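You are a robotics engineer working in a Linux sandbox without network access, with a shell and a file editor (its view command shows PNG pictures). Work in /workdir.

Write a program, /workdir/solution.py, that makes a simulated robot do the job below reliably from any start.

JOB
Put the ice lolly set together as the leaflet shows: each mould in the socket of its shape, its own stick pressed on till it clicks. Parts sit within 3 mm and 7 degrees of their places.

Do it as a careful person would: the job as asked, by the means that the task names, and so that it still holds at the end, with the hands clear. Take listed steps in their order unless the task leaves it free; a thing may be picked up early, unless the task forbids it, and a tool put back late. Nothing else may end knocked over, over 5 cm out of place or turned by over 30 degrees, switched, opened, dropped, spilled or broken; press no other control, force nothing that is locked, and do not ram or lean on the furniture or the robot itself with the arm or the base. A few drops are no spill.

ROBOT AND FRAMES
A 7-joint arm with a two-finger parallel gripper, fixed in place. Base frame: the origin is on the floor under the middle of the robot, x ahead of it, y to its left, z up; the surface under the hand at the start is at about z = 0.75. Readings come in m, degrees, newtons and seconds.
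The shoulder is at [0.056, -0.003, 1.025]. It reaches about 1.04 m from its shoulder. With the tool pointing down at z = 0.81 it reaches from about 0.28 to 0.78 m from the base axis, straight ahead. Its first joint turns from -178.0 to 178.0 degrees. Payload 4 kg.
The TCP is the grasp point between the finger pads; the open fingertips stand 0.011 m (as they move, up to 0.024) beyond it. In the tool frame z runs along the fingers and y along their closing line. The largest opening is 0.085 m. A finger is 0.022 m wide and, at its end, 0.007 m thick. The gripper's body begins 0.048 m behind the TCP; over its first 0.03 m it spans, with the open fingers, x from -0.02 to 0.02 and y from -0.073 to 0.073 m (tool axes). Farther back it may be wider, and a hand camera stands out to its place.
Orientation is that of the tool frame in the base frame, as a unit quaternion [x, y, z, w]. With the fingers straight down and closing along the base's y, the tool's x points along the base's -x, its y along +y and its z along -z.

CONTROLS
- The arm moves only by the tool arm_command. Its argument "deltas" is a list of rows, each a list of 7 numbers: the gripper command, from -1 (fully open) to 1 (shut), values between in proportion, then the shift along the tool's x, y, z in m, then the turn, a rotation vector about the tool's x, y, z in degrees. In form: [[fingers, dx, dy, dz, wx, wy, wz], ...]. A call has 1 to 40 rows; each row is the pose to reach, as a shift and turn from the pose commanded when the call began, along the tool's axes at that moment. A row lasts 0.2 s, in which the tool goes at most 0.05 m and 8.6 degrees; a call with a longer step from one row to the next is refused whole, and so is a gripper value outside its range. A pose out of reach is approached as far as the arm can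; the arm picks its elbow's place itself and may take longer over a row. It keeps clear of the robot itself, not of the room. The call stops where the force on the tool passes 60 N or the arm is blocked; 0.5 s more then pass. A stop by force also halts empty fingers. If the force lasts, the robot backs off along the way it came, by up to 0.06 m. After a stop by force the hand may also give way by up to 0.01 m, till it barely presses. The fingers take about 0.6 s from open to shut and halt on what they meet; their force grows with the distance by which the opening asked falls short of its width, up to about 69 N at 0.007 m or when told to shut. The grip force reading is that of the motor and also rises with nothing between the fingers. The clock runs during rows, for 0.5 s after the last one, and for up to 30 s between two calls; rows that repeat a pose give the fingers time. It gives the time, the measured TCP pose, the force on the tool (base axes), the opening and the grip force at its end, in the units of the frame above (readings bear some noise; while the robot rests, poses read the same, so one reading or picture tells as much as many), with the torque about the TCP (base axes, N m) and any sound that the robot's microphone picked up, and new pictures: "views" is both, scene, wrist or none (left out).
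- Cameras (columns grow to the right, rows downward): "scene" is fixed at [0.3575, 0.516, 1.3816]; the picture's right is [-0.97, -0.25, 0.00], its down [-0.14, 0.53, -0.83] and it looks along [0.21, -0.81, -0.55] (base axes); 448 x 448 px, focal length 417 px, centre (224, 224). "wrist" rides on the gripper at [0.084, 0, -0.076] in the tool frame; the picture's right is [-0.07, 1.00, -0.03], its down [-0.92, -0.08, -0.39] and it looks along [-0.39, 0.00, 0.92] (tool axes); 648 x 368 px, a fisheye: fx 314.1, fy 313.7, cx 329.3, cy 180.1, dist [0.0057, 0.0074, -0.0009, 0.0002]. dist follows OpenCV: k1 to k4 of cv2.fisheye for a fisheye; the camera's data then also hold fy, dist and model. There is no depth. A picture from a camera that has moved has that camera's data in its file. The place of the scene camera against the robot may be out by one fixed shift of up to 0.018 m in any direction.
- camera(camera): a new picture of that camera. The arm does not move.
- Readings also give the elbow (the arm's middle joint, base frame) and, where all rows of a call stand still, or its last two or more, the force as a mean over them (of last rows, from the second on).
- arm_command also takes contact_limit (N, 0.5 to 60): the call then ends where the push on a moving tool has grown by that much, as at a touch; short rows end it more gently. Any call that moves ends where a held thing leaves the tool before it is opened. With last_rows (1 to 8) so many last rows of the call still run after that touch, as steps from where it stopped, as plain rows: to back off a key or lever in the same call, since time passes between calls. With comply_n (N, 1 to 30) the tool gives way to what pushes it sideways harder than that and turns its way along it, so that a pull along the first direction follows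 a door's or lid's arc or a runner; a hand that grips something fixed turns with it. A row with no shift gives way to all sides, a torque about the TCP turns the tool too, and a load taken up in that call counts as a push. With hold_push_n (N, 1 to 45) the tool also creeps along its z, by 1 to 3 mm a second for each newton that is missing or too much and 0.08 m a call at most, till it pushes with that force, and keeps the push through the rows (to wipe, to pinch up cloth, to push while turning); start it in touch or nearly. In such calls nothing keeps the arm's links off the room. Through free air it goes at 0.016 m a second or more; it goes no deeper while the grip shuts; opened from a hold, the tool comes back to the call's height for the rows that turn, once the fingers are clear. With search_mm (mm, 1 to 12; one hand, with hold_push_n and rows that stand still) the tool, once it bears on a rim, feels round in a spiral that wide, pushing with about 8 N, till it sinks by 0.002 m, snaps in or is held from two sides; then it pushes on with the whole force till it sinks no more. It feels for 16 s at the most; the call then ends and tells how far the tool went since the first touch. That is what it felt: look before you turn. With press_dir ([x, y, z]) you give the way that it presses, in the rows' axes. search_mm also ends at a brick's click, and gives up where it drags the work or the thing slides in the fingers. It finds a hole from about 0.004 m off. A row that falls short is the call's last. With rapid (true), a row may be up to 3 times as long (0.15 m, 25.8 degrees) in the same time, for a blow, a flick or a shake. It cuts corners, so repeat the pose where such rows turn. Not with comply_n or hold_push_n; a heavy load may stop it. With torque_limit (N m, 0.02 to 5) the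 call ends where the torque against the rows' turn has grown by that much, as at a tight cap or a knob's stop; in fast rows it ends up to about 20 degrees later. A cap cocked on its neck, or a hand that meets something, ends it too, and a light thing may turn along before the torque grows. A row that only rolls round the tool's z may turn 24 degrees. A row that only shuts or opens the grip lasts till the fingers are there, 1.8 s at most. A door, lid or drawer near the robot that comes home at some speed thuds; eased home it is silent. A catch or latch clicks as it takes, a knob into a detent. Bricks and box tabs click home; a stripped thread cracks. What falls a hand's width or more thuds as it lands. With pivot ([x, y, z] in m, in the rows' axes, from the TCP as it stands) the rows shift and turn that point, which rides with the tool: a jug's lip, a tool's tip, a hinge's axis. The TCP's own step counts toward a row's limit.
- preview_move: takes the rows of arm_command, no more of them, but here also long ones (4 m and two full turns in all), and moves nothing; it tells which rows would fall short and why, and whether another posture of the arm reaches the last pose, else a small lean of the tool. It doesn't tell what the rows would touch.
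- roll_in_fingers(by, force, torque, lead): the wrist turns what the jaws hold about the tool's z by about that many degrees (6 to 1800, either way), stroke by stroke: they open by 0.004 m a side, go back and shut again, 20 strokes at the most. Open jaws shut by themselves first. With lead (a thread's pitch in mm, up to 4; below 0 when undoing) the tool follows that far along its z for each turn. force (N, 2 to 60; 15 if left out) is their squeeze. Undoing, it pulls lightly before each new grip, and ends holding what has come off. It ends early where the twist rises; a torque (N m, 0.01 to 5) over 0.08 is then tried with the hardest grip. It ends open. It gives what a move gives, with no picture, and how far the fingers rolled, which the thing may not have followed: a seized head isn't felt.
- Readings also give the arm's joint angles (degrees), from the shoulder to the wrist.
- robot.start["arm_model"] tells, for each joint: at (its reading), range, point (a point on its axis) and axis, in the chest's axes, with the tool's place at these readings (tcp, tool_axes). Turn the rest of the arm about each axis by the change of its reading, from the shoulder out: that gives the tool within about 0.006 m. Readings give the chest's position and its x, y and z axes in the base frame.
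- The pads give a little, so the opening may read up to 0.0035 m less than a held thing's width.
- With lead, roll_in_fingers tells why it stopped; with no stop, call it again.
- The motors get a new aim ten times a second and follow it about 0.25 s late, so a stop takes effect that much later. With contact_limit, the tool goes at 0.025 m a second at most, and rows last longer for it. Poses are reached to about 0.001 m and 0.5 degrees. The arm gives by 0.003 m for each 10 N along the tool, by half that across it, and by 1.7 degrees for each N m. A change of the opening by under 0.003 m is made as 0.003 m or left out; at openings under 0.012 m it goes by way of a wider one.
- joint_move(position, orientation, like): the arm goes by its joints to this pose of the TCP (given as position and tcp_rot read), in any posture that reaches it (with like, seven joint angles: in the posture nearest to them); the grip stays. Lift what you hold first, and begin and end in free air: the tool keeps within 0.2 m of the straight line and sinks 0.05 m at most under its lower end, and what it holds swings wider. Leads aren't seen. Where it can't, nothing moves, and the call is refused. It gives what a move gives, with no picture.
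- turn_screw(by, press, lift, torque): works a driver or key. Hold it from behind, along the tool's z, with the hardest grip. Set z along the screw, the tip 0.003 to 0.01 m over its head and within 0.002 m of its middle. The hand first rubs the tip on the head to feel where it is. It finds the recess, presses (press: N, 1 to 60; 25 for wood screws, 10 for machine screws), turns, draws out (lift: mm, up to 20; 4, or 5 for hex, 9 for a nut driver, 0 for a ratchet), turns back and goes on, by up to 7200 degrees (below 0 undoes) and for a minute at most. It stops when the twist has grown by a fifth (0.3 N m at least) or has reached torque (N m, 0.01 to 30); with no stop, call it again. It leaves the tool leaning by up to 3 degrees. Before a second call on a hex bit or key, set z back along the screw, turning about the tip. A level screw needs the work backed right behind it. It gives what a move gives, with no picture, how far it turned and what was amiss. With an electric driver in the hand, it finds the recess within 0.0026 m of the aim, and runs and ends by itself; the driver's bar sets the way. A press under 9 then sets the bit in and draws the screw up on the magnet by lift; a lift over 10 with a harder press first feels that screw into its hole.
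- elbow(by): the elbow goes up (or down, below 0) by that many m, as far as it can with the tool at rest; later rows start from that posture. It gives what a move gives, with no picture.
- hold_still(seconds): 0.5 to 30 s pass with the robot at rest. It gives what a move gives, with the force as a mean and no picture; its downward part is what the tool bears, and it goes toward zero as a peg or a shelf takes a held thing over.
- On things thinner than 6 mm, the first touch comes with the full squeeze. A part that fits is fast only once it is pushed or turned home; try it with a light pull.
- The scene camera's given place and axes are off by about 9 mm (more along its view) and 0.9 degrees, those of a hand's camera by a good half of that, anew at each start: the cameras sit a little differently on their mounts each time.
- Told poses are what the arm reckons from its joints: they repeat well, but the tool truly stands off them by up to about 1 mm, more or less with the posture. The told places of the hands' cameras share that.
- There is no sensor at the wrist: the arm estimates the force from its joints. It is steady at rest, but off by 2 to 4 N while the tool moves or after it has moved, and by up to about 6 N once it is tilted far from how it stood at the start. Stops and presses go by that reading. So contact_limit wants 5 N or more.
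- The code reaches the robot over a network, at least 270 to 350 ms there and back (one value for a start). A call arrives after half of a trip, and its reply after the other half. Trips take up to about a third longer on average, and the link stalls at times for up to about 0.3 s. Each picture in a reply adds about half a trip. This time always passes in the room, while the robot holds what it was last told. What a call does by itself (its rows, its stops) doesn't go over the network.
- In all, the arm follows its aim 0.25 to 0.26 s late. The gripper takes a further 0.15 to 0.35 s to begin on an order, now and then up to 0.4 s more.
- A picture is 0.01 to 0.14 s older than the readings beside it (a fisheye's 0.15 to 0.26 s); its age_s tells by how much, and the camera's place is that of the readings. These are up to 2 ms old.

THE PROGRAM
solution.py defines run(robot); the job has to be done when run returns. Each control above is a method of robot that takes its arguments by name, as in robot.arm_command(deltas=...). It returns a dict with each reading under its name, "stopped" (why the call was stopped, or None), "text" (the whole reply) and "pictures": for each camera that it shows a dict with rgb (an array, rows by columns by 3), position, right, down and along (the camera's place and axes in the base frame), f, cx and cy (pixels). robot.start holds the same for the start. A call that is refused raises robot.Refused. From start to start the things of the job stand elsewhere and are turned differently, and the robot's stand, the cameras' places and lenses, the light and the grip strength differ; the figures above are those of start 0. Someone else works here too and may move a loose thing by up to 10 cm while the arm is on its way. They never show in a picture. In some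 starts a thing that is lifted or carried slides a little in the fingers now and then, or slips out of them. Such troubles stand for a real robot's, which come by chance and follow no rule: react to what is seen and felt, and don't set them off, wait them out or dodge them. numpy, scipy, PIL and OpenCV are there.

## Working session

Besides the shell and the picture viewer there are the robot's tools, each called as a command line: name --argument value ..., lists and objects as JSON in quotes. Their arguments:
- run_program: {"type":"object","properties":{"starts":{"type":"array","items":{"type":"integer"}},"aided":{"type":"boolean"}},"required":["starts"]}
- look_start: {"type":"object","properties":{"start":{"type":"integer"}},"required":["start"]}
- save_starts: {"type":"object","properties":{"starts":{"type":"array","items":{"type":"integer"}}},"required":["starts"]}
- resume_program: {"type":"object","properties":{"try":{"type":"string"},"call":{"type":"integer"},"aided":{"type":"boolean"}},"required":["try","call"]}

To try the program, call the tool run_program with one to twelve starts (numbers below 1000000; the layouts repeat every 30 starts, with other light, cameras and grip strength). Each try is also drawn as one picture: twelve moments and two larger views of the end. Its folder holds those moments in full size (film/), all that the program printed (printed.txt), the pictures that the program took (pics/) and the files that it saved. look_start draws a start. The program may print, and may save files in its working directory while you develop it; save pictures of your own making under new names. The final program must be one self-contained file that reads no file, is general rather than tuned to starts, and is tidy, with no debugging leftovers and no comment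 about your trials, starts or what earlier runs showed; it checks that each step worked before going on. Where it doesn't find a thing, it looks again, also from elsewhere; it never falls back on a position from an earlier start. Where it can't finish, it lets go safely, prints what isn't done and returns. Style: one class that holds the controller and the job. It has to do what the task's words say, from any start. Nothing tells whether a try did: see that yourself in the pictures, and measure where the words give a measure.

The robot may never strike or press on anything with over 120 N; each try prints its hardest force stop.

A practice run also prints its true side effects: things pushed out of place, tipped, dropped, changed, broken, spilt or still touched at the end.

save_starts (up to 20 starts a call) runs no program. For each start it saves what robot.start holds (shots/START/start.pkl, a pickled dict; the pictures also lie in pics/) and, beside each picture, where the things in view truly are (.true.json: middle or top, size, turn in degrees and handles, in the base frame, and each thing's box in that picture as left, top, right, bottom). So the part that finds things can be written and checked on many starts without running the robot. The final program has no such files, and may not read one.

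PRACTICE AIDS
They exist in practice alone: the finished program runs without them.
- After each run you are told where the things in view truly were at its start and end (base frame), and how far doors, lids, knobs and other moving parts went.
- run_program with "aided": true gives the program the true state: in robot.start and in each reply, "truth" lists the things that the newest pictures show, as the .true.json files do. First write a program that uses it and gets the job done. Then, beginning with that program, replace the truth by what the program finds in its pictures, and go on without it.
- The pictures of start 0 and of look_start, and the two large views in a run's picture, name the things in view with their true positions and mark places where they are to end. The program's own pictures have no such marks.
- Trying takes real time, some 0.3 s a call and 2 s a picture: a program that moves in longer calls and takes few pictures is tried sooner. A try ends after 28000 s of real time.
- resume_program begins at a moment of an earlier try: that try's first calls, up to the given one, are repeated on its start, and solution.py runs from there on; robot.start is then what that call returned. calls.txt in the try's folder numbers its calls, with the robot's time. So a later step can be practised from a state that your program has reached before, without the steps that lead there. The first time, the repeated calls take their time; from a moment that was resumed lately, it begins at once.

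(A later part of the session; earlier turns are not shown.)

```bash
cd /workdir && ls && cat src/a_model.py
```

```text
__pycache__
colours.py
dimfit.py
dimfit2.py
explore_lib.py
leaf.py
look1.py
pics
runs
shots
solution.py
src
start0
survey_dev.py
t_vis.py
tab.py
tr.py
v
"""Puts the ice lolly set together: five moulds into the stand, then a stick on each.

Lengths are in millimetres and angles in degrees, except at the robot's interface.
A pose is a 4 x 4 matrix. A part's frame lies in the middle of its top, with z up
along its axis; the stand's frame lies in the middle of its top face.
"""
from functools import lru_cache
from itertools import permutations, product
from types import SimpleNamespace

import cv2
import numpy as np
from numpy.linalg import inv, norm
from scipy.spatial import cKDTree
from scipy.spatial.transform import Rotation

# The set at its nominal size; its real size is measured on the stand.
# half: from the axis to a mould's faces at the rim; corner: the radius between them.
SHAPES = {
    "hexagon": SimpleNamespace(faces=6, folds=6, half=(17, 17), corner=4, socket=(64, 29), hues=(195, 245)),
    "flat": SimpleNamespace(faces=4, folds=2, half=(13, 23), corner=6, socket=(0, 29), hues=(4, 38)),
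    "square": SimpleNamespace(faces=4, folds=4, half=(16, 16), corner=4, socket=(-64, 29), hues=(90, 155)),
    "triangle": SimpleNamespace(faces=3, folds=3, half=(14.5, 14.5), corner=8, socket=(36, -33), hues=(27, 65)),
    "round": SimpleNamespace(faces=8, folds=24, half=(18, 18), corner=17.99, socket=(-36, -30), hues=(-35, 15)),
}
# The leaflet's steps: the row of three moulds, the row of two, then their sticks likewise.
ORDER = list(product(("mould", "stick"), SHAPES))
LENGTH = {"mould": 85, "stick": 96}
MIDDLE = {"mould": 40, "stick": 34}  # depth of the middle of a part's bulk under its top
BARE = {"mould": 70, "stick": 46}  # how much of a part shows above its holder
STAND_SIZE = (192, 120, 34)
SOCKET_DEPTH = 29
KNOB_RADIUS = 8
STICK_RISE = 43  # from a mould's rim to the top of its seated stick
BOARD_HEIGHT = 21

UP = np.array([0.0, 0.0, 1.0])
LEVEL = np.array([1.0, 1.0, 0.0])


# ---------------------------------------------------------------- geometry

def frame(shift=(0, 0, 0), turn=(0, 0, 0)):
    pose = np.eye(4)
    pose[:3, :3] = cv2.Rodrigues(np.radians(np.asarray(turn, float)))[0]
    pose[:3, 3] = shift
    return pose


def spin(angle):
    return frame(turn=(0, 0, angle))


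def carry(pose, points):
    return np.asarray(points) @ pose[:3, :3].T + pose[:3, 3]


def unit(vector):
    return vector / (norm(vector, axis=-1, keepdims=True) + 1e-12)


def angle_between(a, b):
    return np.degrees(np.arccos(np.clip(unit(a) @ unit(b), -1, 1)))


def turn_of(pose):
    return Rotation.from_matrix(pose[:3, :3]).as_rotvec(degrees=True)


def tilt_of(pose):
    return angle_between(pose[:3, 2], UP)


def nudged(pose, step):
    """The pose shifted, and turned about its own origin, along the base's axes."""
    moved = frame(turn=step[3:6]) @ pose
    moved[:3, 3] = pose[:3, 3] + step[:3]
    return moved


def ring(shape, grow, z):
    """A mould's rim outline, grown by so much all round, anticlockwise at height z."""
    form = SHAPES[shape]
    corners = []
    for face in range(form.faces):
        turns = np.radians(-90 + 360 / form.faces * np.linspace(face, face + 1, 6))
        outward = np.c_[np.cos(turns), np.sin(turns)]
        reach = np.array([form.half[face % 2], form.half[(face + 1) % 2]]) - form.corner
        corners.append(np.linalg.solve(outward[[0, -1]], reach) + max(form.corner + grow, 0.05) * outward)
    flat = np.vstack(corners)
    return np.c_[flat, np.full(len(flat), float(z))]


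def circle(radius, z):
    turns = np.linspace(0, 2 * np.pi, 24, endpoint=False)
    return np.c_[radius * np.cos(turns), radius * np.sin(turns), np.full(24, float(z))]


@lru_cache(maxsize=None)
def nominal_solids(kind, shape):
    """A part as a union of convex solids, each given by its corner points."""
    if kind == "mould":
        stacks = [[ring(shape, -4 * t, -LENGTH[kind] * t) for t in np.linspace(0, 1, 4)]]
    else:
        stacks = [
            [ring(shape, 4.1, -35.2), ring(shape, 4.1, -41.2)],
            [ring(shape, -2, -41), ring(shape, -2, -48)],
            [circle(7.6, 0), circle(7.9, -4), circle(6.7, -11.2)],
            [circle(6.7, -11.2), circle(6.3, -40)],
            [circle(2.5, -45), circle(2.5, -91), circle(1.3, -LENGTH[kind])],
        ]
    return [np.vstack(stack) for stack in stacks]


def solids_of(part, pose):
    return [carry(pose, solid * part.scale) for solid in nominal_solids(part.kind, part.shape)]


def middle_of(part):
    return carry(part.pose, -UP * MIDDLE[part.kind] * part.scale)


def socket_mouth(shape):
    return ring(shape, -2, 0) + [*SHAPES[shape].socket, 0]


def finger_reach(opening):
    """How far the fingertips stand beyond the TCP: they swing forward as they close."""
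    return 24 - 13 * (max(opening - 12, 0) / 73) ** 2


def hand_boxes(opening):
    """The hand as boxes (low corner, high corner) in the tool frame, the fingers' six first."""
    gap, tip = opening / 2, finger_reach(opening)
    finger = np.array([
        [[-11, gap, tip - 38], [11, gap + 7, tip]],
        [[-9, gap + 7, tip - 40], [9, gap + 14, tip - 5]],
        [[-20, gap - 1, tip - 90], [20, gap + 31, tip - 36]],
    ])
    body = np.array([
        [[-20, -45, -90], [20, 45, -48]],
        [[-45, -45, -340], [45, 45, -78]],
        [[-60, -22, -145], [-35, 22, -85]],
        [[35, -22, -125], [108, 22, -68]],
        [[35, -48, -185], [78, 48, -135]],
    ])
    return np.concatenate([finger, np.sort(finger * [1, -1, 1], axis=1), body])
```

```bash
cd /workdir && cat src/b_vision.py
```

```text
# ---------------------------------------------------------------- pictures

def make_view(picture, tool, opening, mount):
    """A picture of the hand camera, white-balanced, with what is needed to measure in it."""
    told = frame(np.asarray(picture["position"]) * 1000)
    told[:3, :3] = Rotation.from_matrix(np.c_[picture["right"], picture["down"], picture["along"]]).as_matrix()
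    rgb = picture["rgb"].astype(np.float32)
    some = rgb[::4, ::4].reshape(-1, 3)
    some = some[(some.min(1) > 35) & (some.min(1) > 0.62 * some.max(1))]
    if len(some):
        rgb /= np.median(some / some.mean(1, keepdims=True), axis=0)
    hue, saturation, value = cv2.split(cv2.cvtColor(cv2.GaussianBlur(rgb, (0, 0), 0.8) / 255, cv2.COLOR_RGB2HSV))
    view = SimpleNamespace(
        told=told, tool=tool, opening=opening, rgb=rgb, hue=(hue + 60) % 360 - 60,
        saturation=saturation * np.clip(value / 0.12, 0, 1),
        grey=cv2.GaussianBlur(rgb.mean(2), (0, 0), 0.7), dist=np.asarray(picture["dist"]),
        focal=np.array([picture["f"], picture["fy"]]), centre=np.array([picture["cx"], picture["cy"]]) - 0.5)
    set_mount(view, mount)
    return view


def set_mount(view, mount):
    """Corrects the camera's told pose, and marks the pixels that lens rim and fingers leave free."""
    view.pose = view.told @ mount
    view.eye = inv(view.pose)
    rows, columns = np.indices(view.grey.shape)
    off_centre = np.hypot(columns - view.centre[0], rows - view.centre[1])
    view.free = np.uint8((view.grey > 8) | (off_centre < 0.45 * view.grey.shape[1]))
    view.free = cv2.erode(view.free, np.ones((9, 9)), borderValue=0)
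    for low, high in hand_boxes(view.opening)[:6]:
        lattice = list(product(*np.linspace(low - 1.5, high + 1.5, 4).T))
        paint(view.free, project(view, carry(view.tool, lattice)), 0)


def distorted(view, off_axis):
    square = off_axis ** 2
    k1, k2, k3, k4 = view.dist
    return 1 + square * (k1 + square * (k2 + square * (k3 + square * k4)))


def project(view, points, eye=None):
    local = carry(view.eye if eye is None else eye, points)
    radius = np.hypot(local[..., 0], local[..., 1]) + 1e-9
    off_axis = np.arctan2(radius, local[..., 2])
    return local[..., :2] * (off_axis * distorted(view, off_axis) / radius)[..., None] * view.focal + view.centre


def rays(view, pixels):
    flat = (pixels - view.centre) / view.focal
    off_axis = radius = norm(flat, axis=-1, keepdims=True)
    for _ in range(4):
        off_axis = radius / distorted(view, off_axis)
    return np.concatenate([unit(flat) * np.sin(off_axis), np.cos(off_axis)], -1) @ view.pose[:3, :3].T


def at_height(view, directions, z):
    return view.pose[:3, 3] + directions * (z - view.pose[2, 3]) / np.minimum(directions[..., 2:], -0.05)


def sample(image, pixels):
    pixels = np.float32(pixels)
    return cv2.remap(image, pixels[..., 0], pixels[..., 1], cv2.INTER_LINEAR)


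def paint(mask, pixels, value):
    hull = cv2.convexHull(np.int32(np.round(np.clip(pixels, -2000, 2000) * 16)))
    cv2.fillConvexPoly(mask, hull, value, shift=4)


def views_of(views, point, radius, count):
    """The nearest views that show all of a level disc about the point."""
    rim = np.vstack([circle(radius, 0), circle(radius / 2, 0)]) + point
    whole = [view for view in views if sample(view.free, project(view, rim)[None]).all()]
    return sorted(whole, key=lambda view: norm(view.pose[:3, 3] - point))[:count]


def solve(misfit, step, spread, softness):
    """Robust Gauss-Newton on pixel misfits, with a prior of the given spread about a zero step."""
    for _ in range(2):
        now = misfit(step)
        slope = np.stack([(misfit(step + probe * 1e-3) - now) * 1e3 for probe in np.diag(spread)], 1)
        weighted = slope.T / (1 + (now / softness) ** 2)
        step = step - spread * np.linalg.solve(weighted @ slope + np.eye(len(step)), weighted @ now + step / spread)
    return step


def along_loop(loop, spacing):
    """Evenly spaced points on a closed line, and its direction at each."""
    sides = np.roll(loop, -1, 0) - loop
    ends = np.r_[0, np.cumsum(norm(sides, axis=1))]
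    at = np.arange(0, ends[-1], spacing)
    side = np.searchsorted(ends, at, "right") - 1
    heading = unit(sides[side])
    return loop[side] + heading * (at - ends[side])[:, None], heading


def with_normals(view, points, heading):
    pixels = project(view, points)
    ahead = unit(project(view, points + 0.1 * heading) - pixels)
    return pixels, np.c_[ahead[:, 1], -ahead[:, 0]]


def across(image, pixels, normals, offsets):
    return sample(image, pixels[:, None] + normals[:, None] * offsets[..., None])


# ---------------------------------------------------------------- the stand

def spot_stand(views, z):
    """The stand's rough pose and scale from its pattern of five sockets, empty or filled."""
    cell, size = 2.0, 400
    corner = views[0].pose[:2, 3] - cell * size / 2
    plane = np.dstack([np.moveaxis(np.indices((size, size)), 0, -1) * cell + corner, np.full((size, size), z)])
    white = np.max([sample(view.rgb.min(2) * view.free, project(view, plane)) for view in views], axis=0)
    around = cv2.morphologyEx(white, cv2.MORPH_CLOSE, cv2.getStructuringElement(cv2.MORPH_ELLIPSE, (25, 25)))
    holes = cv2.morphologyEx(np.uint8(white < 0.72 * around), cv2.MORPH_OPEN, np.ones((3, 3)))
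    _, _, stats, middles = cv2.connectedComponentsWithStats(holes)
    area = stats[:, 4] * cell ** 2
    marks = (middles[(area > 300) & (area < 1500)][:, ::-1] * cell + corner) @ [1, 1j]
    pattern = np.array([complex(*form.socket) for form in SHAPES.values()])
    best, least = None, 7.0
    for first, third in permutations(marks, 2):
        factor = (third - first) / (pattern[2] - pattern[0])
        origin = first - factor * pattern[0]
        miss = abs(origin + factor * pattern[:, None] - marks).min(1).max()
        if 0.8 < abs(factor) < 1.25 and miss < least:
            pose = frame((origin.real, origin.imag, z), (0, 0, np.angle(factor, deg=True)))
            best, least = SimpleNamespace(pose=pose, scale=abs(factor)), miss
    return best


def fit_stand(stand, views, sockets, spread, reaches, parts=()):
    """Fits the mouths of the named sockets to the pictures.

    The spread covers the stand's pose (6), its scale (1) and the camera's mount (6).
    Gives the new stand, the change of the mount and the share of the outline that fits.
    """
    loops = [along_loop(socket_mouth(shape), 2.0) for shape in sockets]
    model, heading = (np.vstack(column) for column in zip(*loops))
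    masks = [uncovered(view, parts) for view in views]
    step, edges = np.zeros(13), []

    def pixels_of(step, view, points):
        world = carry(nudged(stand.pose, step), points * (stand.scale + step[6]))
        return project(view, world, inv(view.pose @ frame(step[7:10], step[10:])))

    def misfit(step):
        return np.concatenate([((pixels_of(step, view, points) - found) * normals).sum(1)
                               for view, points, found, normals in edges])

    for reach in reaches:
        edges, shown = [], 0
        for view, mask in zip(views, masks):
            pixels = pixels_of(step, view, model)
            ahead = unit(pixels_of(step, view, model + 0.1 * heading) - pixels)
            normals = np.c_[-ahead[:, 1], ahead[:, 0]]
            offsets = np.arange(-reach - 1, reach + 1.01, 0.25)
            profile = across(view.grey, pixels, normals, offsets)
            rise, offsets = profile[:, 4:] - profile[:, :-4], offsets[2:-2]
            peak = np.clip(rise - rise.max(1, keepdims=True) / 2, 0, None)
            peak *= abs(offsets - offsets[rise.argmax(1), None]) < 2
            found = pixels + normals * (peak @ offsets / (peak.sum(1) + 1e-9))[:, None]
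            seen = sample(mask, pixels[None])[0] > 0
            good = seen & (rise.max(1) > 4)
            shown += seen.sum()
            edges.append((view, model[good], found[good], normals[good]))
        step = solve(misfit, step, np.array(spread) + 1e-6, max(0.5, reach / 4))
    fitted = SimpleNamespace(pose=nudged(stand.pose, step), scale=stand.scale + step[6])
    return fitted, frame(step[7:10], step[10:]), (abs(misfit(step)) < 1.5).sum() / max(shown, 30)


# ---------------------------------------------------------------- moulds and sticks

def uncovered(view, parts):
    """The pixels that neither the hand nor the given parts cover."""
    mask = np.ones_like(view.free)
    for part in parts:
        if carry(view.eye, middle_of(part))[2] > 30:
            for solid in solids_of(part, part.pose):
                paint(mask, project(view, solid), 0)
    return cv2.erode(mask, np.ones((7, 7))) & view.free


def likeness(view, part):
    """How much each pixel has the part's colour, from 0 to 1."""
    slack = 13 if part.hue < 75 else 28
    return np.float32(np.clip((view.saturation - 0.4 * part.saturation) / 0.1, 0, 1)
                      * np.clip(3 - 3 * abs(view.hue - part.hue) / slack, 0, 1))


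def silhouette(view, solids):
    """Points on the outline of a union of convex solids, with the outline's direction."""
    eye = view.pose[:3, 3]
    sight = solids[0].mean(0) - eye
    right = unit(np.cross(view.pose[:3, 1], sight))
    axes = np.c_[right, np.cross(unit(sight), right), unit(sight)]

    def flatten(points):
        local = (points - eye) @ axes
        return local[:, :2] / local[:, 2:] * norm(sight)

    hulls = [solid[cv2.convexHull(np.float32(flatten(solid)), returnPoints=False)[:, 0]] for solid in solids]
    loops = [along_loop(hull, 2.2 * norm(sight) / view.focal[0]) for hull in hulls]
    points, heading = (np.vstack(column) for column in zip(*loops))
    flat, outer = flatten(points), np.ones(len(points), bool)
    for corners in map(flatten, hulls):
        outward = unit(np.roll(corners, -1, 0) - corners)[:, ::-1] * [1, -1]
        outer &= (flat @ outward.T - (corners * outward).sum(1)).max(1) > -0.02
    outer &= norm(np.cross(heading, unit(points - eye)), axis=1) > 0.12
    return points[outer], heading[outer]


def colour_edges(view, alike, pixels, normals, reach):
    """Where the part's colour ends along each normal, and whether it does end there."""
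    offsets = np.arange(-reach - 2, reach + 2.01, 0.5)
    total = np.cumsum(across(alike, pixels, normals, offsets), 1)
    fall, offsets = (2 * total[:, 4:-4] - total[:, :-8] - total[:, 8:]) / 4, offsets[4:-4] + 0.25
    best = (np.minimum(fall, 0.9) - 0.2 * abs(offsets) / reach).argmax(1)
    found = offsets[best]
    for _ in range(2):
        tint = across(view.rgb, pixels, normals, found[:, None] + np.arange(-3, 3.01, 0.5))
        tint = tint - tint.mean(2, keepdims=True)
        tint -= tint[:, -2:].mean(1, keepdims=True)
        inside = tint[:, :2].mean(1, keepdims=True)
        share = (tint * inside).sum(2) / ((inside ** 2).sum(2) + 1e-6)
        found = found + np.clip((share[:, 2:-2].mean(1) - 0.5) * 4.5, -1, 1)
    return pixels + normals * found[:, None], fall[np.arange(len(best)), best] > 0.5


def fit_part(part, pose, views, spread, reaches, others=(), bare=np.inf):
    """Fits the part's outline, down to the depth `bare`, to the pictures.

    Gives the pose and the share of the outline in sight that fits.
    """
    sights = []
    for view in views:
        distance = norm(carry(pose, -UP * MIDDLE[part.kind]) - view.pose[:3, 3])
        hiding = [other for other in others
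                  if other.shape == part.shape or norm(middle_of(other) - view.pose[:3, 3]) < distance]
        sights.append((view, likeness(view, part), uncovered(view, hiding)))
    step, edges = np.zeros(6), []

    def misfit(step):
        now = nudged(pose, step)
        return np.concatenate([((project(view, carry(now, points)) - found) * normals).sum(1)
                               for view, points, found, normals in edges])

    for reach in reaches:
        edges, shown, now = [], 0, nudged(pose, step)
        for view, alike, mask in sights:
            points, heading = silhouette(view, solids_of(part, now))
            pixels, normals = with_normals(view, points, heading)
            found, good = colour_edges(view, alike, pixels, normals, reach)
            points = carry(inv(now), points)
            seen = (sample(mask, pixels[None])[0] > 0) & (points[:, 2] > -bare * part.scale)
            good &= seen & (sample(mask, found[None])[0] > 0)
            shown += seen.sum()
            edges.append((view, points[good], found[good], normals[good]))
        step = solve(misfit, step, np.array(spread, float), max(0.5, reach / 3))
    return nudged(pose, step), (abs(misfit(step)) < 1).sum() / max(shown, 40)


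def colour_patches(view, table, known):
    """The patches of one strong colour that are of a part's size."""
    change = cv2.morphologyEx(cv2.medianBlur(view.hue, 3), cv2.MORPH_GRADIENT, np.ones((3, 3)))
    even = change < np.where(view.hue < 75, 7, 25)
    mask = np.uint8((view.saturation > 0.3) & even) & uncovered(view, known)
    count, labels, stats, _ = cv2.connectedComponentsWithStats(mask, connectivity=4)
    patches = []
    for label in np.flatnonzero(stats[1:count, 4] > 60) + 1:
        inside = labels == label
        hull = cv2.moments(cv2.convexHull(cv2.findNonZero(np.uint8(inside))))
        ray = rays(view, np.array([hull["m10"], hull["m01"]]) / max(hull["m00"], 1))
        pixel = norm(at_height(view, ray, table + 60) - view.pose[:3, 3]) / view.focal[0]
        if 350 < hull["m00"] * pixel ** 2 < 6000:
            left, top, width, height = stats[label, :4]
            near = view.grey[max(top - 8, 0):top + height + 8, max(left - 8, 0):left + width + 8]
            patches.append((*view.pose[:3, 3], *ray, np.median(view.hue[inside]),
                            np.median(view.saturation[inside]), np.median(near) / np.median(view.grey[::8, ::8])))
    return np.reshape(patches, (-1, 9))


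def coloured_things(views, table, known):
    """Places where patches of one colour meet from several views, those on a dark ground first."""
    found = [colour_patches(view, table, known) for view in views]
    owner = np.repeat(np.arange(len(views)), [len(patches) for patches in found])
    eyes, sights, looks = np.split(np.vstack(found), [3, 6], axis=1)
    heights = table + np.arange(0, 125, 3.0)[:, None]
    things = []
    for eye, sight, look in zip(eyes, sights, looks):
        same = abs(looks[:, 0] - look[0]) < (6 if look[0] < 75 else 14)
        points = eye + sight * (heights - eye[2]) / sight[2]
        votes = np.exp(-(norm(np.cross(points[:, None] - eyes[same], sights[same]), axis=2) / 8) ** 2)
        support = sum(votes[:, owner[same] == index].max(1) for index in set(owner[same]))
        best = support.argmax()
        hue, saturation, ground = np.average(looks[same], axis=0, weights=votes[best])
        things.append(SimpleNamespace(point=points[best], support=support[best], hue=hue,
                                      saturation=saturation, ground=ground))
    kept = []
    for thing in sorted(things, key=lambda thing: -thing.support):
        if thing.support > 1.6 and not any(
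                norm(thing.point - other.point) < 30 and abs(thing.hue - other.hue) < 9 for other in kept):
            kept.append(thing)
    return sorted(kept, key=lambda thing: thing.ground - 0.05 * thing.support)


def likely_poses(part, point, views, turns, known):
    """The given attitudes of the part about a point, ranked by overlap with its colour there."""
    sights = []
    for view in views:
        radius = int(75 * view.focal[0] / norm(point - view.pose[:3, 3]))
        corner = project(view, point) - radius
        window = np.dstack(np.meshgrid(*[np.arange(2 * radius)] * 2)) + corner
        mask = sample(uncovered(view, known), window)
        patch = cv2.morphologyEx(np.uint8(sample(likeness(view, part), window) > 0.5), cv2.MORPH_CLOSE, np.ones((3, 3)))
        count, labels = cv2.connectedComponents(patch & mask)
        core = labels[radius * 3 // 4:radius * 5 // 4, radius * 3 // 4:radius * 5 // 4]
        if core.any():
            patch = np.uint8(labels == np.bincount(core[core > 0]).argmax())
            sights.append((view, corner, mask, patch, cv2.findNonZero(patch)[:, 0].mean(0)))
    if len(sights) < 2:
        return []

    def drawn(pose):
        solids = solids_of(part, pose)
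        for view, corner, mask, _, _ in sights:
            shape = np.zeros_like(mask)
            for solid in solids:
                paint(shape, project(view, solid) - corner, 1)
            yield shape & mask

    to_shift = np.linalg.pinv(np.vstack([(project(view, point + np.eye(3)) - project(view, point)).T
                                         for view, *_ in sights]))
    ranked = []
    for turn in turns:
        pose = frame(point) @ turn @ frame(UP * MIDDLE[part.kind] * part.scale)
        off = [sight[4] - cv2.findNonZero(shape)[:, 0].mean(0) if shape.any() else (0, 0)
               for sight, shape in zip(sights, drawn(pose))]
        pose = frame(to_shift @ np.ravel(off)) @ pose
        overlap = [(shape & sight[3]).sum() / (shape | sight[3]).sum() for sight, shape in zip(sights, drawn(pose))]
        ranked.append((np.mean(overlap), pose))
    return sorted(ranked, key=lambda entry: -entry[0])


def attitudes(shape, upright):
    """Ways a part may stand or, if it need not be upright, lie."""
    spins = [spin(angle) for angle in np.arange(0, 360 / SHAPES[shape].folds, 15 if upright else 30)]
    if upright:
        return spins
    leans = [spin(heading) @ frame(turn=(tilt, 0, 0))
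             for tilt, every in ((35, 30), (70, 15), (90, 15), (120, 20), (180, 360))
             for heading in range(0, 360, every)]
    return [lean @ turn for lean in leans for turn in spins]


def recognise(thing, wanted, scale, views, known, upright):
    """Which of the wanted parts a coloured thing is, with its pose; None if it is none of them."""
    views = views_of(views, thing.point, 30, 4)
    best = None
    for kind, shape in wanted:
        low, high = SHAPES[shape].hues
        if not low < thing.hue < high:
            continue
        part = SimpleNamespace(kind=kind, shape=shape, scale=scale, hue=thing.hue, saturation=thing.saturation)
        for overlap, pose in likely_poses(part, thing.point, views, attitudes(shape, upright), known)[:2 if upright else 8]:
            if overlap > 0.55:
                pose, fit = fit_part(part, pose, views, [10] * 3 + [5 if upright else 20] * 2 + [20],
                                     (6, 4, 3, 2, 2), known, BARE[kind] if upright else np.inf)
                if fit > (best.fit if best else 0.72):
                    best = SimpleNamespace(**vars(part), pose=pose, fit=fit)
    return best


# ---------------------------------------------------------------- what else stands about

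def tall_things(views, table):
    """Points on whatever rises well above the table, by stereo between neighbouring views."""
    def mean(image):
        return cv2.blur(image, (9, 9))

    small = [cv2.resize(view.grey, None, fx=0.5, fy=0.5, interpolation=cv2.INTER_AREA) for view in views]
    fine = [np.log(image + 20) - cv2.GaussianBlur(np.log(image + 20), (0, 0), 2) for image in small]
    valid = [cv2.erode(view.free[::2, ::2], np.ones((9, 9))) for view in views]
    rows, columns = small[0].shape
    pixels = np.dstack(np.meshgrid(np.arange(columns), np.arange(rows))) * 2 + 0.5
    clouds = []
    for index, view in enumerate(views):
        sights = rays(view, pixels)
        coarse = cv2.resize(sights, None, fx=0.25, fy=0.25, interpolation=cv2.INTER_AREA)
        drop = view.pose[2, 3] - table
        heights = view.pose[2, 3] - 1 / np.linspace(1 / (drop + 15), 1 / (drop - 300), 56)
        near = np.argsort([norm(other.pose[:3, 3] - view.pose[:3, 3]) for other in views])[1:5]
        power = mean(fine[index] ** 2)
        scores = []
        for z in heights:
            matches = []
            for other in near:
                where = np.float32(project(views[other], at_height(view, coarse, z)) - 0.5) / 2
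                where = cv2.resize(where, (columns, rows))
                image = sample(fine[other], where)
                match = mean(image * fine[index]) / np.sqrt((mean(image ** 2) + 2e-5) * (power + 2e-5))
                matches.append(match * sample(valid[other], where))
            scores.append(np.sort(matches, axis=0)[-2:].mean(0))
        scores = np.array(scores)
        z = heights[scores.argmax(0)]
        rival = np.where(abs(np.arange(len(heights))[:, None, None] - scores.argmax(0)) > 4, scores, 0).max(0)
        sure = (scores.max(0) > np.maximum(0.65, rival + 0.15)) & (valid[index] > 0) & (z > table + 45)
        sure = cv2.erode(np.uint8(sure), np.ones((3, 3))) > 0
        clouds.append(at_height(view, sights, z[..., None])[sure & (fine[index] ** 2 > power)])
    trees = [cKDTree(cloud) for cloud in clouds if len(cloud)]
    points = np.vstack(clouds)
    witnesses = sum((tree.query(points, distance_upper_bound=8)[0] < 8 for tree in trees), np.zeros(len(points)))
    return points[witnesses >= 2]
```

```bash
cd /workdir && cat survey_dev.py && cat t_vis.py && cat tr.py && cat solution.py && ls runs
```

```text
import numpy as np, pickle
from scipy.spatial.transform import Rotation
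UP=np.array([0,0,1.])
def unit(v): return v/np.linalg.norm(v,axis=-1,keepdims=True)
class S:
    def __init__(s,robot):
        s.robot=robot; s.state=robot.start; s.log=[]
        m=robot.start['arm_model']; P=np.array(m['point'])*1000
        s.shoulder=np.array(robot.start['chest position'])*1000+[P[0,0],P[0,1],P[1,2]]
        s.links=[np.linalg.norm(a-b) for a,b in ((P[3],P[1]),(P[5],P[3]),(np.array(m['tcp'])*1000,P[5]))]
    def tool(s):
        T=np.eye(4); T[:3,:3]=Rotation.from_quat(s.state['tcp_rot']).as_matrix(); T[:3,3]=np.array(s.state['position'])*1000; return T
    def arm(s,p,z):
        a,b,c=s.links; w=p-c*z-s.shoulder; d=np.linalg.norm(w); u=w/d; n=unit(UP-u*u[2])
        al=min((a*a-b*b+d*d)/(2*d),a); e=u*al+n*np.sqrt(a*a-al*al); return e,w
    def pose(s,p,z,roll):
        e,w=s.arm(p,z); f=w-e; x=Rotation.from_rotvec(-z*roll,degrees=True).apply(unit(f-z*(f@z)))
        T=np.eye(4); T[:3]=np.c_[x,np.cross(z,x),z,p]; return T
    def joints(s,T):
        z=T[:3,2]; e,w=s.arm(T[:3,3],z); f=unit(w-e); ang=lambda a,b:np.arccos(np.clip(unit(a)@unit(b),-1,1))
        return np.degrees([np.arctan2(w[1],w[0]),np.arctan2(e[:2]@unit(w[:2]),e[2]),0,ang(e,f),0,ang(f,z),np.arctan2(f@T[:3,1],f@T[:3,0])])
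    def go(s,G,tag=None):
        T=s.tool(); r0,r1=s.joints(T)[6],s.joints(G)[6]
        r0+=360*round((s.state['joint angles'][6]-r0)/360)
        n=1
        while True:
            P=[T]+[s.pose(T[:3,3]*(1-t)+G[:3,3]*t,unit(T[:3,2]*(1-t)+G[:3,2]*t),r0*(1-t)+r1*t) for t in np.arange(1,n+1)/n]
            w=max(max(np.linalg.norm(a[:3,3]-b[:3,3])/45,Rotation.from_matrix(a[:3,:3].T@b[:3,:3]).magnitude()/0.135) for a,b in zip(P,P[1:]))
            if w<=1: break
            n=int(n*w)+1
        P=P[1:]+[G]*3
        for i in range(0,len(P),18):
            D=[np.linalg.inv(T)@p for p in P[i:i+18]]; T=P[i:i+18][-1]; kw={'views':'wrist'} if i+18>=len(P) and tag else {}
            s.state=s.robot.arm_command(deltas=[[-1,*map(float,d[:3,3]/1000),*map(float,Rotation.from_matrix(d[:3,:3]).as_rotvec(degrees=True))] for d in D],**kw)
        err=np.linalg.norm(s.tool()[:3,3]-G[:3,3])
        if err>4 or s.state['stopped'] or abs(s.state['joint angles'][2])>55: print(tag,err.round(1),s.state['stopped'],s.state['joint angles'],s.joints(G).round())
        if tag: s.state['tag']=tag; s.log.append(s.state)
def run(robot):
    s=S(robot); T=s.tool(); n=5
    s.state=robot.arm_command(deltas=[[-1,0,0,-(1150-T[2,3])/1000*k/n,0,0,0] for k in range(1,n+1)])
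    def station(az,r,lean):
        a=np.radians(az); o=np.array([np.cos(a),np.sin(a),0]); l=np.radians(lean)
        return s.pose(s.shoulder+o*r+UP*165,o*np.sin(l)-UP*np.cos(l),0)
    St=[station(a,330+35*(-1)**i,24) for i,a in enumerate(np.linspace(-58,42,6))]+[station(a,570+35*(-1)**i,27) for i,a in enumerate(np.linspace(42,-54,7))]
    H=station(np.degrees(np.arctan2(T[1,3],T[0,3]-60)),600,27); s.go(H)
    try: s.state=robot.joint_move(position=list(H[:3,3]/1000),orientation=list(Rotation.from_matrix(H[:3,:3]).as_quat()),like=list(s.joints(H))); print(s.state['joint angles'])
    except robot.Refused as e: print(e)
    for G in St: s.go(G,'survey')
    t={t['name']:t for t in robot.start['truth']}['lolly stand']; c=np.array(t['centre'])*1000+[0,0,17]
    o=unit((c-s.shoulder)*[1,1,0]); side=np.cross(UP,o)
    for roll,lo,ls,h in ((-120,0.35,0,310),(120,0.35,0,310),(80,0.2,-0.1,130),(0,0.35,0,110),(-80,0.2,0.1,130)):
        z=unit(o*lo+side*ls-UP); G=s.pose(c-z*h,z,roll); G[:3,3]-=G[:3,0]*(110-h)*0.45; G[2,3]=max(G[2,3],c[2]+h*0.95); s.go(G,'stand')
    pickle.dump((robot.start,s.log),open('log.pkl','wb'))
import glob,pickle,time,sys
exec(open('src/a_model.py').read()+open('src/b_vision.py').read())
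np.set_printoptions(suppress=True,linewidth=200,precision=2)
def tool(r):
    T=np.eye(4); T[:3,:3]=Rotation.from_quat(r['tcp_rot']).as_matrix(); T[:3,3]=np.array(r['position'])*1000; return T
maps=[]
for f in sorted(glob.glob('runs/0[01][780]_start*/log.pkl'))[:int(sys.argv[1])]:
    s,L=pickle.load(open(f,'rb')); T={}
    for r in [s]+L: T.update({t['name']:t for t in r['truth']})
    t0=time.time()
    V=[make_view(r['pictures']['wrist'],tool(r),85,np.eye(4)) for r in L]
    sp=[spot_stand([v],784) for v in V[:13]]; st=[x for x in sp[6:]+sp[:6] if x][0]
    st,m,q0=fit_stand(st,views_of(V[:13],st.pose[:3,3],80,6),SHAPES,[20,20,20,0,0,5,.1]+[0]*3+[1]*3,(10,8,5,3))
    for v in V: set_mount(v,m)
    st,m2,q=fit_stand(st,views_of(V[:13],st.pose[:3,3],80,6)+V[13:],SHAPES,[20,20,20,0,0,5,.1,6,6,12,1,1,1],(16,10,6,3,2,2))
    m=m@m2
    for v in V: set_mount(v,m)
    ts=T['lolly stand']; table=st.pose[2,3]-34*st.scale; t1=time.time()
    print(f[5:16],sum(x is not None for x in sp),'q %.2f %.2f'%(q0,q),st.pose[:3,3]-np.r_[ts['centre'][:2],ts['foot_top_z'][1]]*1000,'k %.3f %.3f'%(st.scale,ts['size'][0]/.192),m[:3,3],turn_of(m))
    if 'p' in sys.argv[2]:
        things=coloured_things(V[:13],table,[]); t2=time.time(); known=[]; out=[]
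        for i,th in enumerate(things):
            p=recognise(th,ORDER,st.scale,V[:13],known,True)
            if p:
                known.append(p); t=T[f'{p.shape} lolly {p.kind}']; e=norm(carry(p.pose,-UP*LENGTH[p.kind]/2*p.scale)-np.array(t['centre'])*1000)
                out.append('%d:%s%s %.2f e%.1f t%.0f/%d'%(i,p.shape[0],p.kind[0],p.fit,e,tilt_of(p.pose),t['tilt']))
        print('   ',len(things),len(known),' '.join(out),'time %.1f %.1f %.1f'%(t1-t0,t2-t1,time.time()-t2))
    if 'o' in sys.argv[2]:
        t2=time.time(); P=tall_things(V[:13],table); print(len(P),time.time()-t2)
        im=np.zeros((300,540,3),np.uint8); px=lambda p:(int(270-p[1]/3),int((1050-p[0])/3))
        for p in P[np.argsort(P[:,2])]: cv2.circle(im,px(p),1,cv2.applyColorMap(np.uint8([[min(255,(p[2]-table)*0.85)]]),cv2.COLORMAP_JET)[0,0].tolist(),-1)
        for n,t in T.items():
            if 'size' in t and not n.endswith(('mould','stick')):
                c=carry(frame(np.array(t['centre'])*1000,(0,0,t['yaw'])),np.array([[1,1,0],[1,-1,0],[-1,-1,0],[-1,1,0]])*t['size']*500); cv2.polylines(im,[np.int32([px(p) for p in c])],True,(255,255,255))
        cv2.putText(im,f[14:16],(5,15),0,0.5,(0,255,255)); maps.append(im)
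if maps: cv2.imwrite('v/a.png',np.vstack([np.hstack(maps[k:k+3]) for k in range(0,len(maps)-2,3)]))
import json,sys
def truth(i):
    T={}
    for c in ('scene','wrist'):
        for t in json.load(open(f'shots/{i}/pics/000_{c}.true.json'))['things']:
            T[t['name']]=t
    return T
if __name__=='__main__':
  for i in sys.argv[1:]:
    for n,t in truth(i).items(): print({k:v for k,v in t.items() if k!='box'})
import sys; sys.path.insert(0,'/workdir')
from survey_dev import run
002_start1
004_start0
005_start1
005_start15
006_start1
007_start29
007_start6
008_start10
008_start2
008_start29
008_start30
009_start10
010_start12
010_start14
010_start25
010_start27
010_start28
010_start3
010_start5
010_start9
```

```bash
cd /workdir && time python3 t_vis.py 12 o && cat explore_lib.py && python3 tr.py 1
```

```text
007_start6/ 7 q 1.00 1.00 [ 0.24  0.61 -0.81] k 0.924 0.927 [3.71 2.77 7.34] [-0.22  0.25  0.55]
7781 5.970641136169434
008_start10 7 q 1.00 1.00 [ 0.06  0.24 -1.57] k 0.963 0.964 [ 1.5   1.77 10.29] [-0.41  0.49 -0.03]
8973 5.843862771987915
008_start2/ 5 q 1.00 1.00 [ 0.09 -0.45 -2.26] k 1.062 1.062 [-3.08 -0.85 -0.94] [ 0.57 -0.35 -0.28]
4926 5.949137926101685
008_start29 6 q 1.00 0.99 [-0.25 -0.01 -1.06] k 1.075 1.073 [ 1.09 -0.21 -6.09] [ 0.17  0.4  -0.09]
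4549 5.960864782333374
008_start30 6 q 1.00 1.00 [ 0.36  1.6  -0.33] k 0.957 0.958 [-4.16 -1.18  5.81] [-0.26 -0.09 -0.02]
6091 5.872957706451416
010_start12 8 q 1.00 0.99 [ 0.09  0.65 -0.95] k 1.075 1.078 [ 1.52  2.71 -1.9 ] [ 0.39 -0.35 -0.48]
8297 5.9460484981536865
010_start14 3 q 1.00 1.00 [ 0.05 -1.18 -1.82] k 1.048 1.047 [ 1.64  0.47 13.16] [ 0.14 -0.6  -0.06]
5357 5.7516865730285645
010_start25 4 q 1.00 1.00 [ 0.55 -0.12 -1.95] k 1.049 1.047 [ 0.72 -1.25 -2.62] [-0.27 -0.26  0.14]
6178 5.689537525177002
010_start27 6 q 1.00 1.00 [-0.4  -0.35 -0.64] k 0.975 0.974 [0.32 0.12 4.92] [ 0.18 -0.08 -0.45]
10124 5.678518295288086
010_start28 6 q 1.00 1.00 [-0.91  0.02 -0.71] k 0.999 1.005 [1.47 1.07 4.11] [-0.23 -0.3   0.08]
4587 5.826706171035767
010_start3/ 7 q 1.00 1.00 [ 0.05 -0.29 -0.89] k 0.938 0.938 [1.49 2.67 2.82] [0.26 0.44 0.69]
8007 5.894413709640503
010_start5/ 9 q 1.00 1.00 [ 0.82 -1.07 -2.23] k 0.946 0.948 [-1.19  5.45 -4.29] [-0.43  0.27  0.12]
10425 5.857459545135498
import numpy as np, pickle, os, sys
from scipy.spatial.transform import Rotation as Rot, Slerp
def down(yaw, tilt=0):
    return (Rot.from_euler('z',yaw,degrees=True)*Rot.from_euler('y',180-tilt,degrees=True)).as_matrix()
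class C:
    def __init__(s,robot):
        s.r=robot; s.last=robot.start; s.g=-1; s.log=[]
    def pose(s): return np.array(s.last['position']),Rot.from_quat(s.last['tcp_rot']).as_matrix()
    def move(s,p,R,**kw):
        p0,R0=s.pose()
        d=R0.T@(np.array(p)-p0); w=Rot.from_matrix(R0.T@R).as_rotvec(degrees=True)
        n=int(max(np.linalg.norm(d)/0.04,np.linalg.norm(w)/8))+1
        rows=[[s.g,*(d*k/n),*(w*k/n)] for k in range(1,n+1)]
        rows+=[rows[-1]]*2
        s.last=s.r.arm_command(deltas=[[float(x) for x in r] for r in rows],**kw)
        p1,R1=s.pose()
        if np.linalg.norm(p1-p)>0.002 or s.last['stopped']: print('move err',((p1-p)*1000).round(1),Rot.from_matrix(R1.T@R).as_rotvec(degrees=True).round(2),s.last['stopped'],s.last['joint angles'])
    def snap(s,tag,cam='wrist'):
        r=s.r.camera(camera=cam); r['tag']=tag; r['state']={k:v for k,v in s.last.items() if k!='pictures'}; s.log.append(r)
{'name': 'lolly stand', 'centre': [0.494, -0.188, 0.77], 'size': [0.179, 0.112, 0.032], 'yaw': -124.0, 'tilt': 0, 'foot_top_z': [0.754, 0.786]}
{'name': 'round lolly mould', 'centre': [0.547, 0.123, 0.813], 'size': [0.033, 0.033, 0.079], 'yaw': 122.0, 'tilt': 0, 'foot_top_z': [0.774, 0.853]}
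{'name': 'square lolly mould', 'centre': [0.68, 0.003, 0.813], 'size': [0.03, 0.03, 0.079], 'yaw': -64.0, 'tilt': 0, 'foot_top_z': [0.774, 0.853]}
{'name': 'flat lolly mould', 'centre': [0.511, 0.036, 0.813], 'size': [0.043, 0.024, 0.079], 'yaw': 146.0, 'tilt': 0, 'foot_top_z': [0.774, 0.853]}
{'name': 'hexagon lolly mould', 'centre': [0.635, 0.091, 0.813], 'size': [0.034, 0.032, 0.079], 'yaw': -5.0, 'tilt': 0, 'foot_top_z': [0.774, 0.853]}
{'name': 'triangle lolly mould', 'centre': [0.595, 0.007, 0.813], 'size': [0.034, 0.029, 0.079], 'yaw': -41.0, 'tilt': 0, 'foot_top_z': [0.774, 0.853]}
{'name': 'round lolly stick', 'centre': [0.45, -0.494, 0.823], 'size': [0.041, 0.041, 0.089], 'yaw': -97.0, 'tilt': 0, 'foot_top_z': [0.778, 0.867]}
{'name': 'square lolly stick', 'centre': [0.448, -0.4, 0.823], 'size': [0.037, 0.037, 0.089], 'yaw': -122.0, 'tilt': 0, 'foot_top_z': [0.778, 0.867]}
{'name': 'flat lolly stick', 'centre': [0.537, -0.402, 0.823], 'size': [0.05, 0.032, 0.089], 'yaw': -57.0, 'tilt': 0, 'foot_top_z': [0.778, 0.867]}
{'name': 'hexagon lolly stick', 'centre': [0.618, -0.431, 0.823], 'size': [0.041, 0.039, 0.089], 'yaw': -82.0, 'tilt': 0, 'foot_top_z': [0.778, 0.867]}
{'name': 'triangle lolly stick', 'centre': [0.544, -0.496, 0.823], 'size': [0.04, 0.035, 0.089], 'yaw': -117.0, 'tilt': 0, 'foot_top_z': [0.778, 0.867]}
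{'name': 'stick board', 'centre': [0.518, -0.474, 0.788], 'size': [0.26, 0.288, 0.068], 'yaw': -97.0, 'tilt': 0, 'foot_top_z': [0.754, 0.822]}
{'name': 'porridge oats box', 'centre': [0.241, -0.723, 0.856], 'size': [0.137, 0.077, 0.204], 'yaw': -31.0, 'tilt': 0, 'foot_top_z': [0.754, 0.958]}
real	4m7.317s
user	4m5.135s
sys	0m0.759s
```

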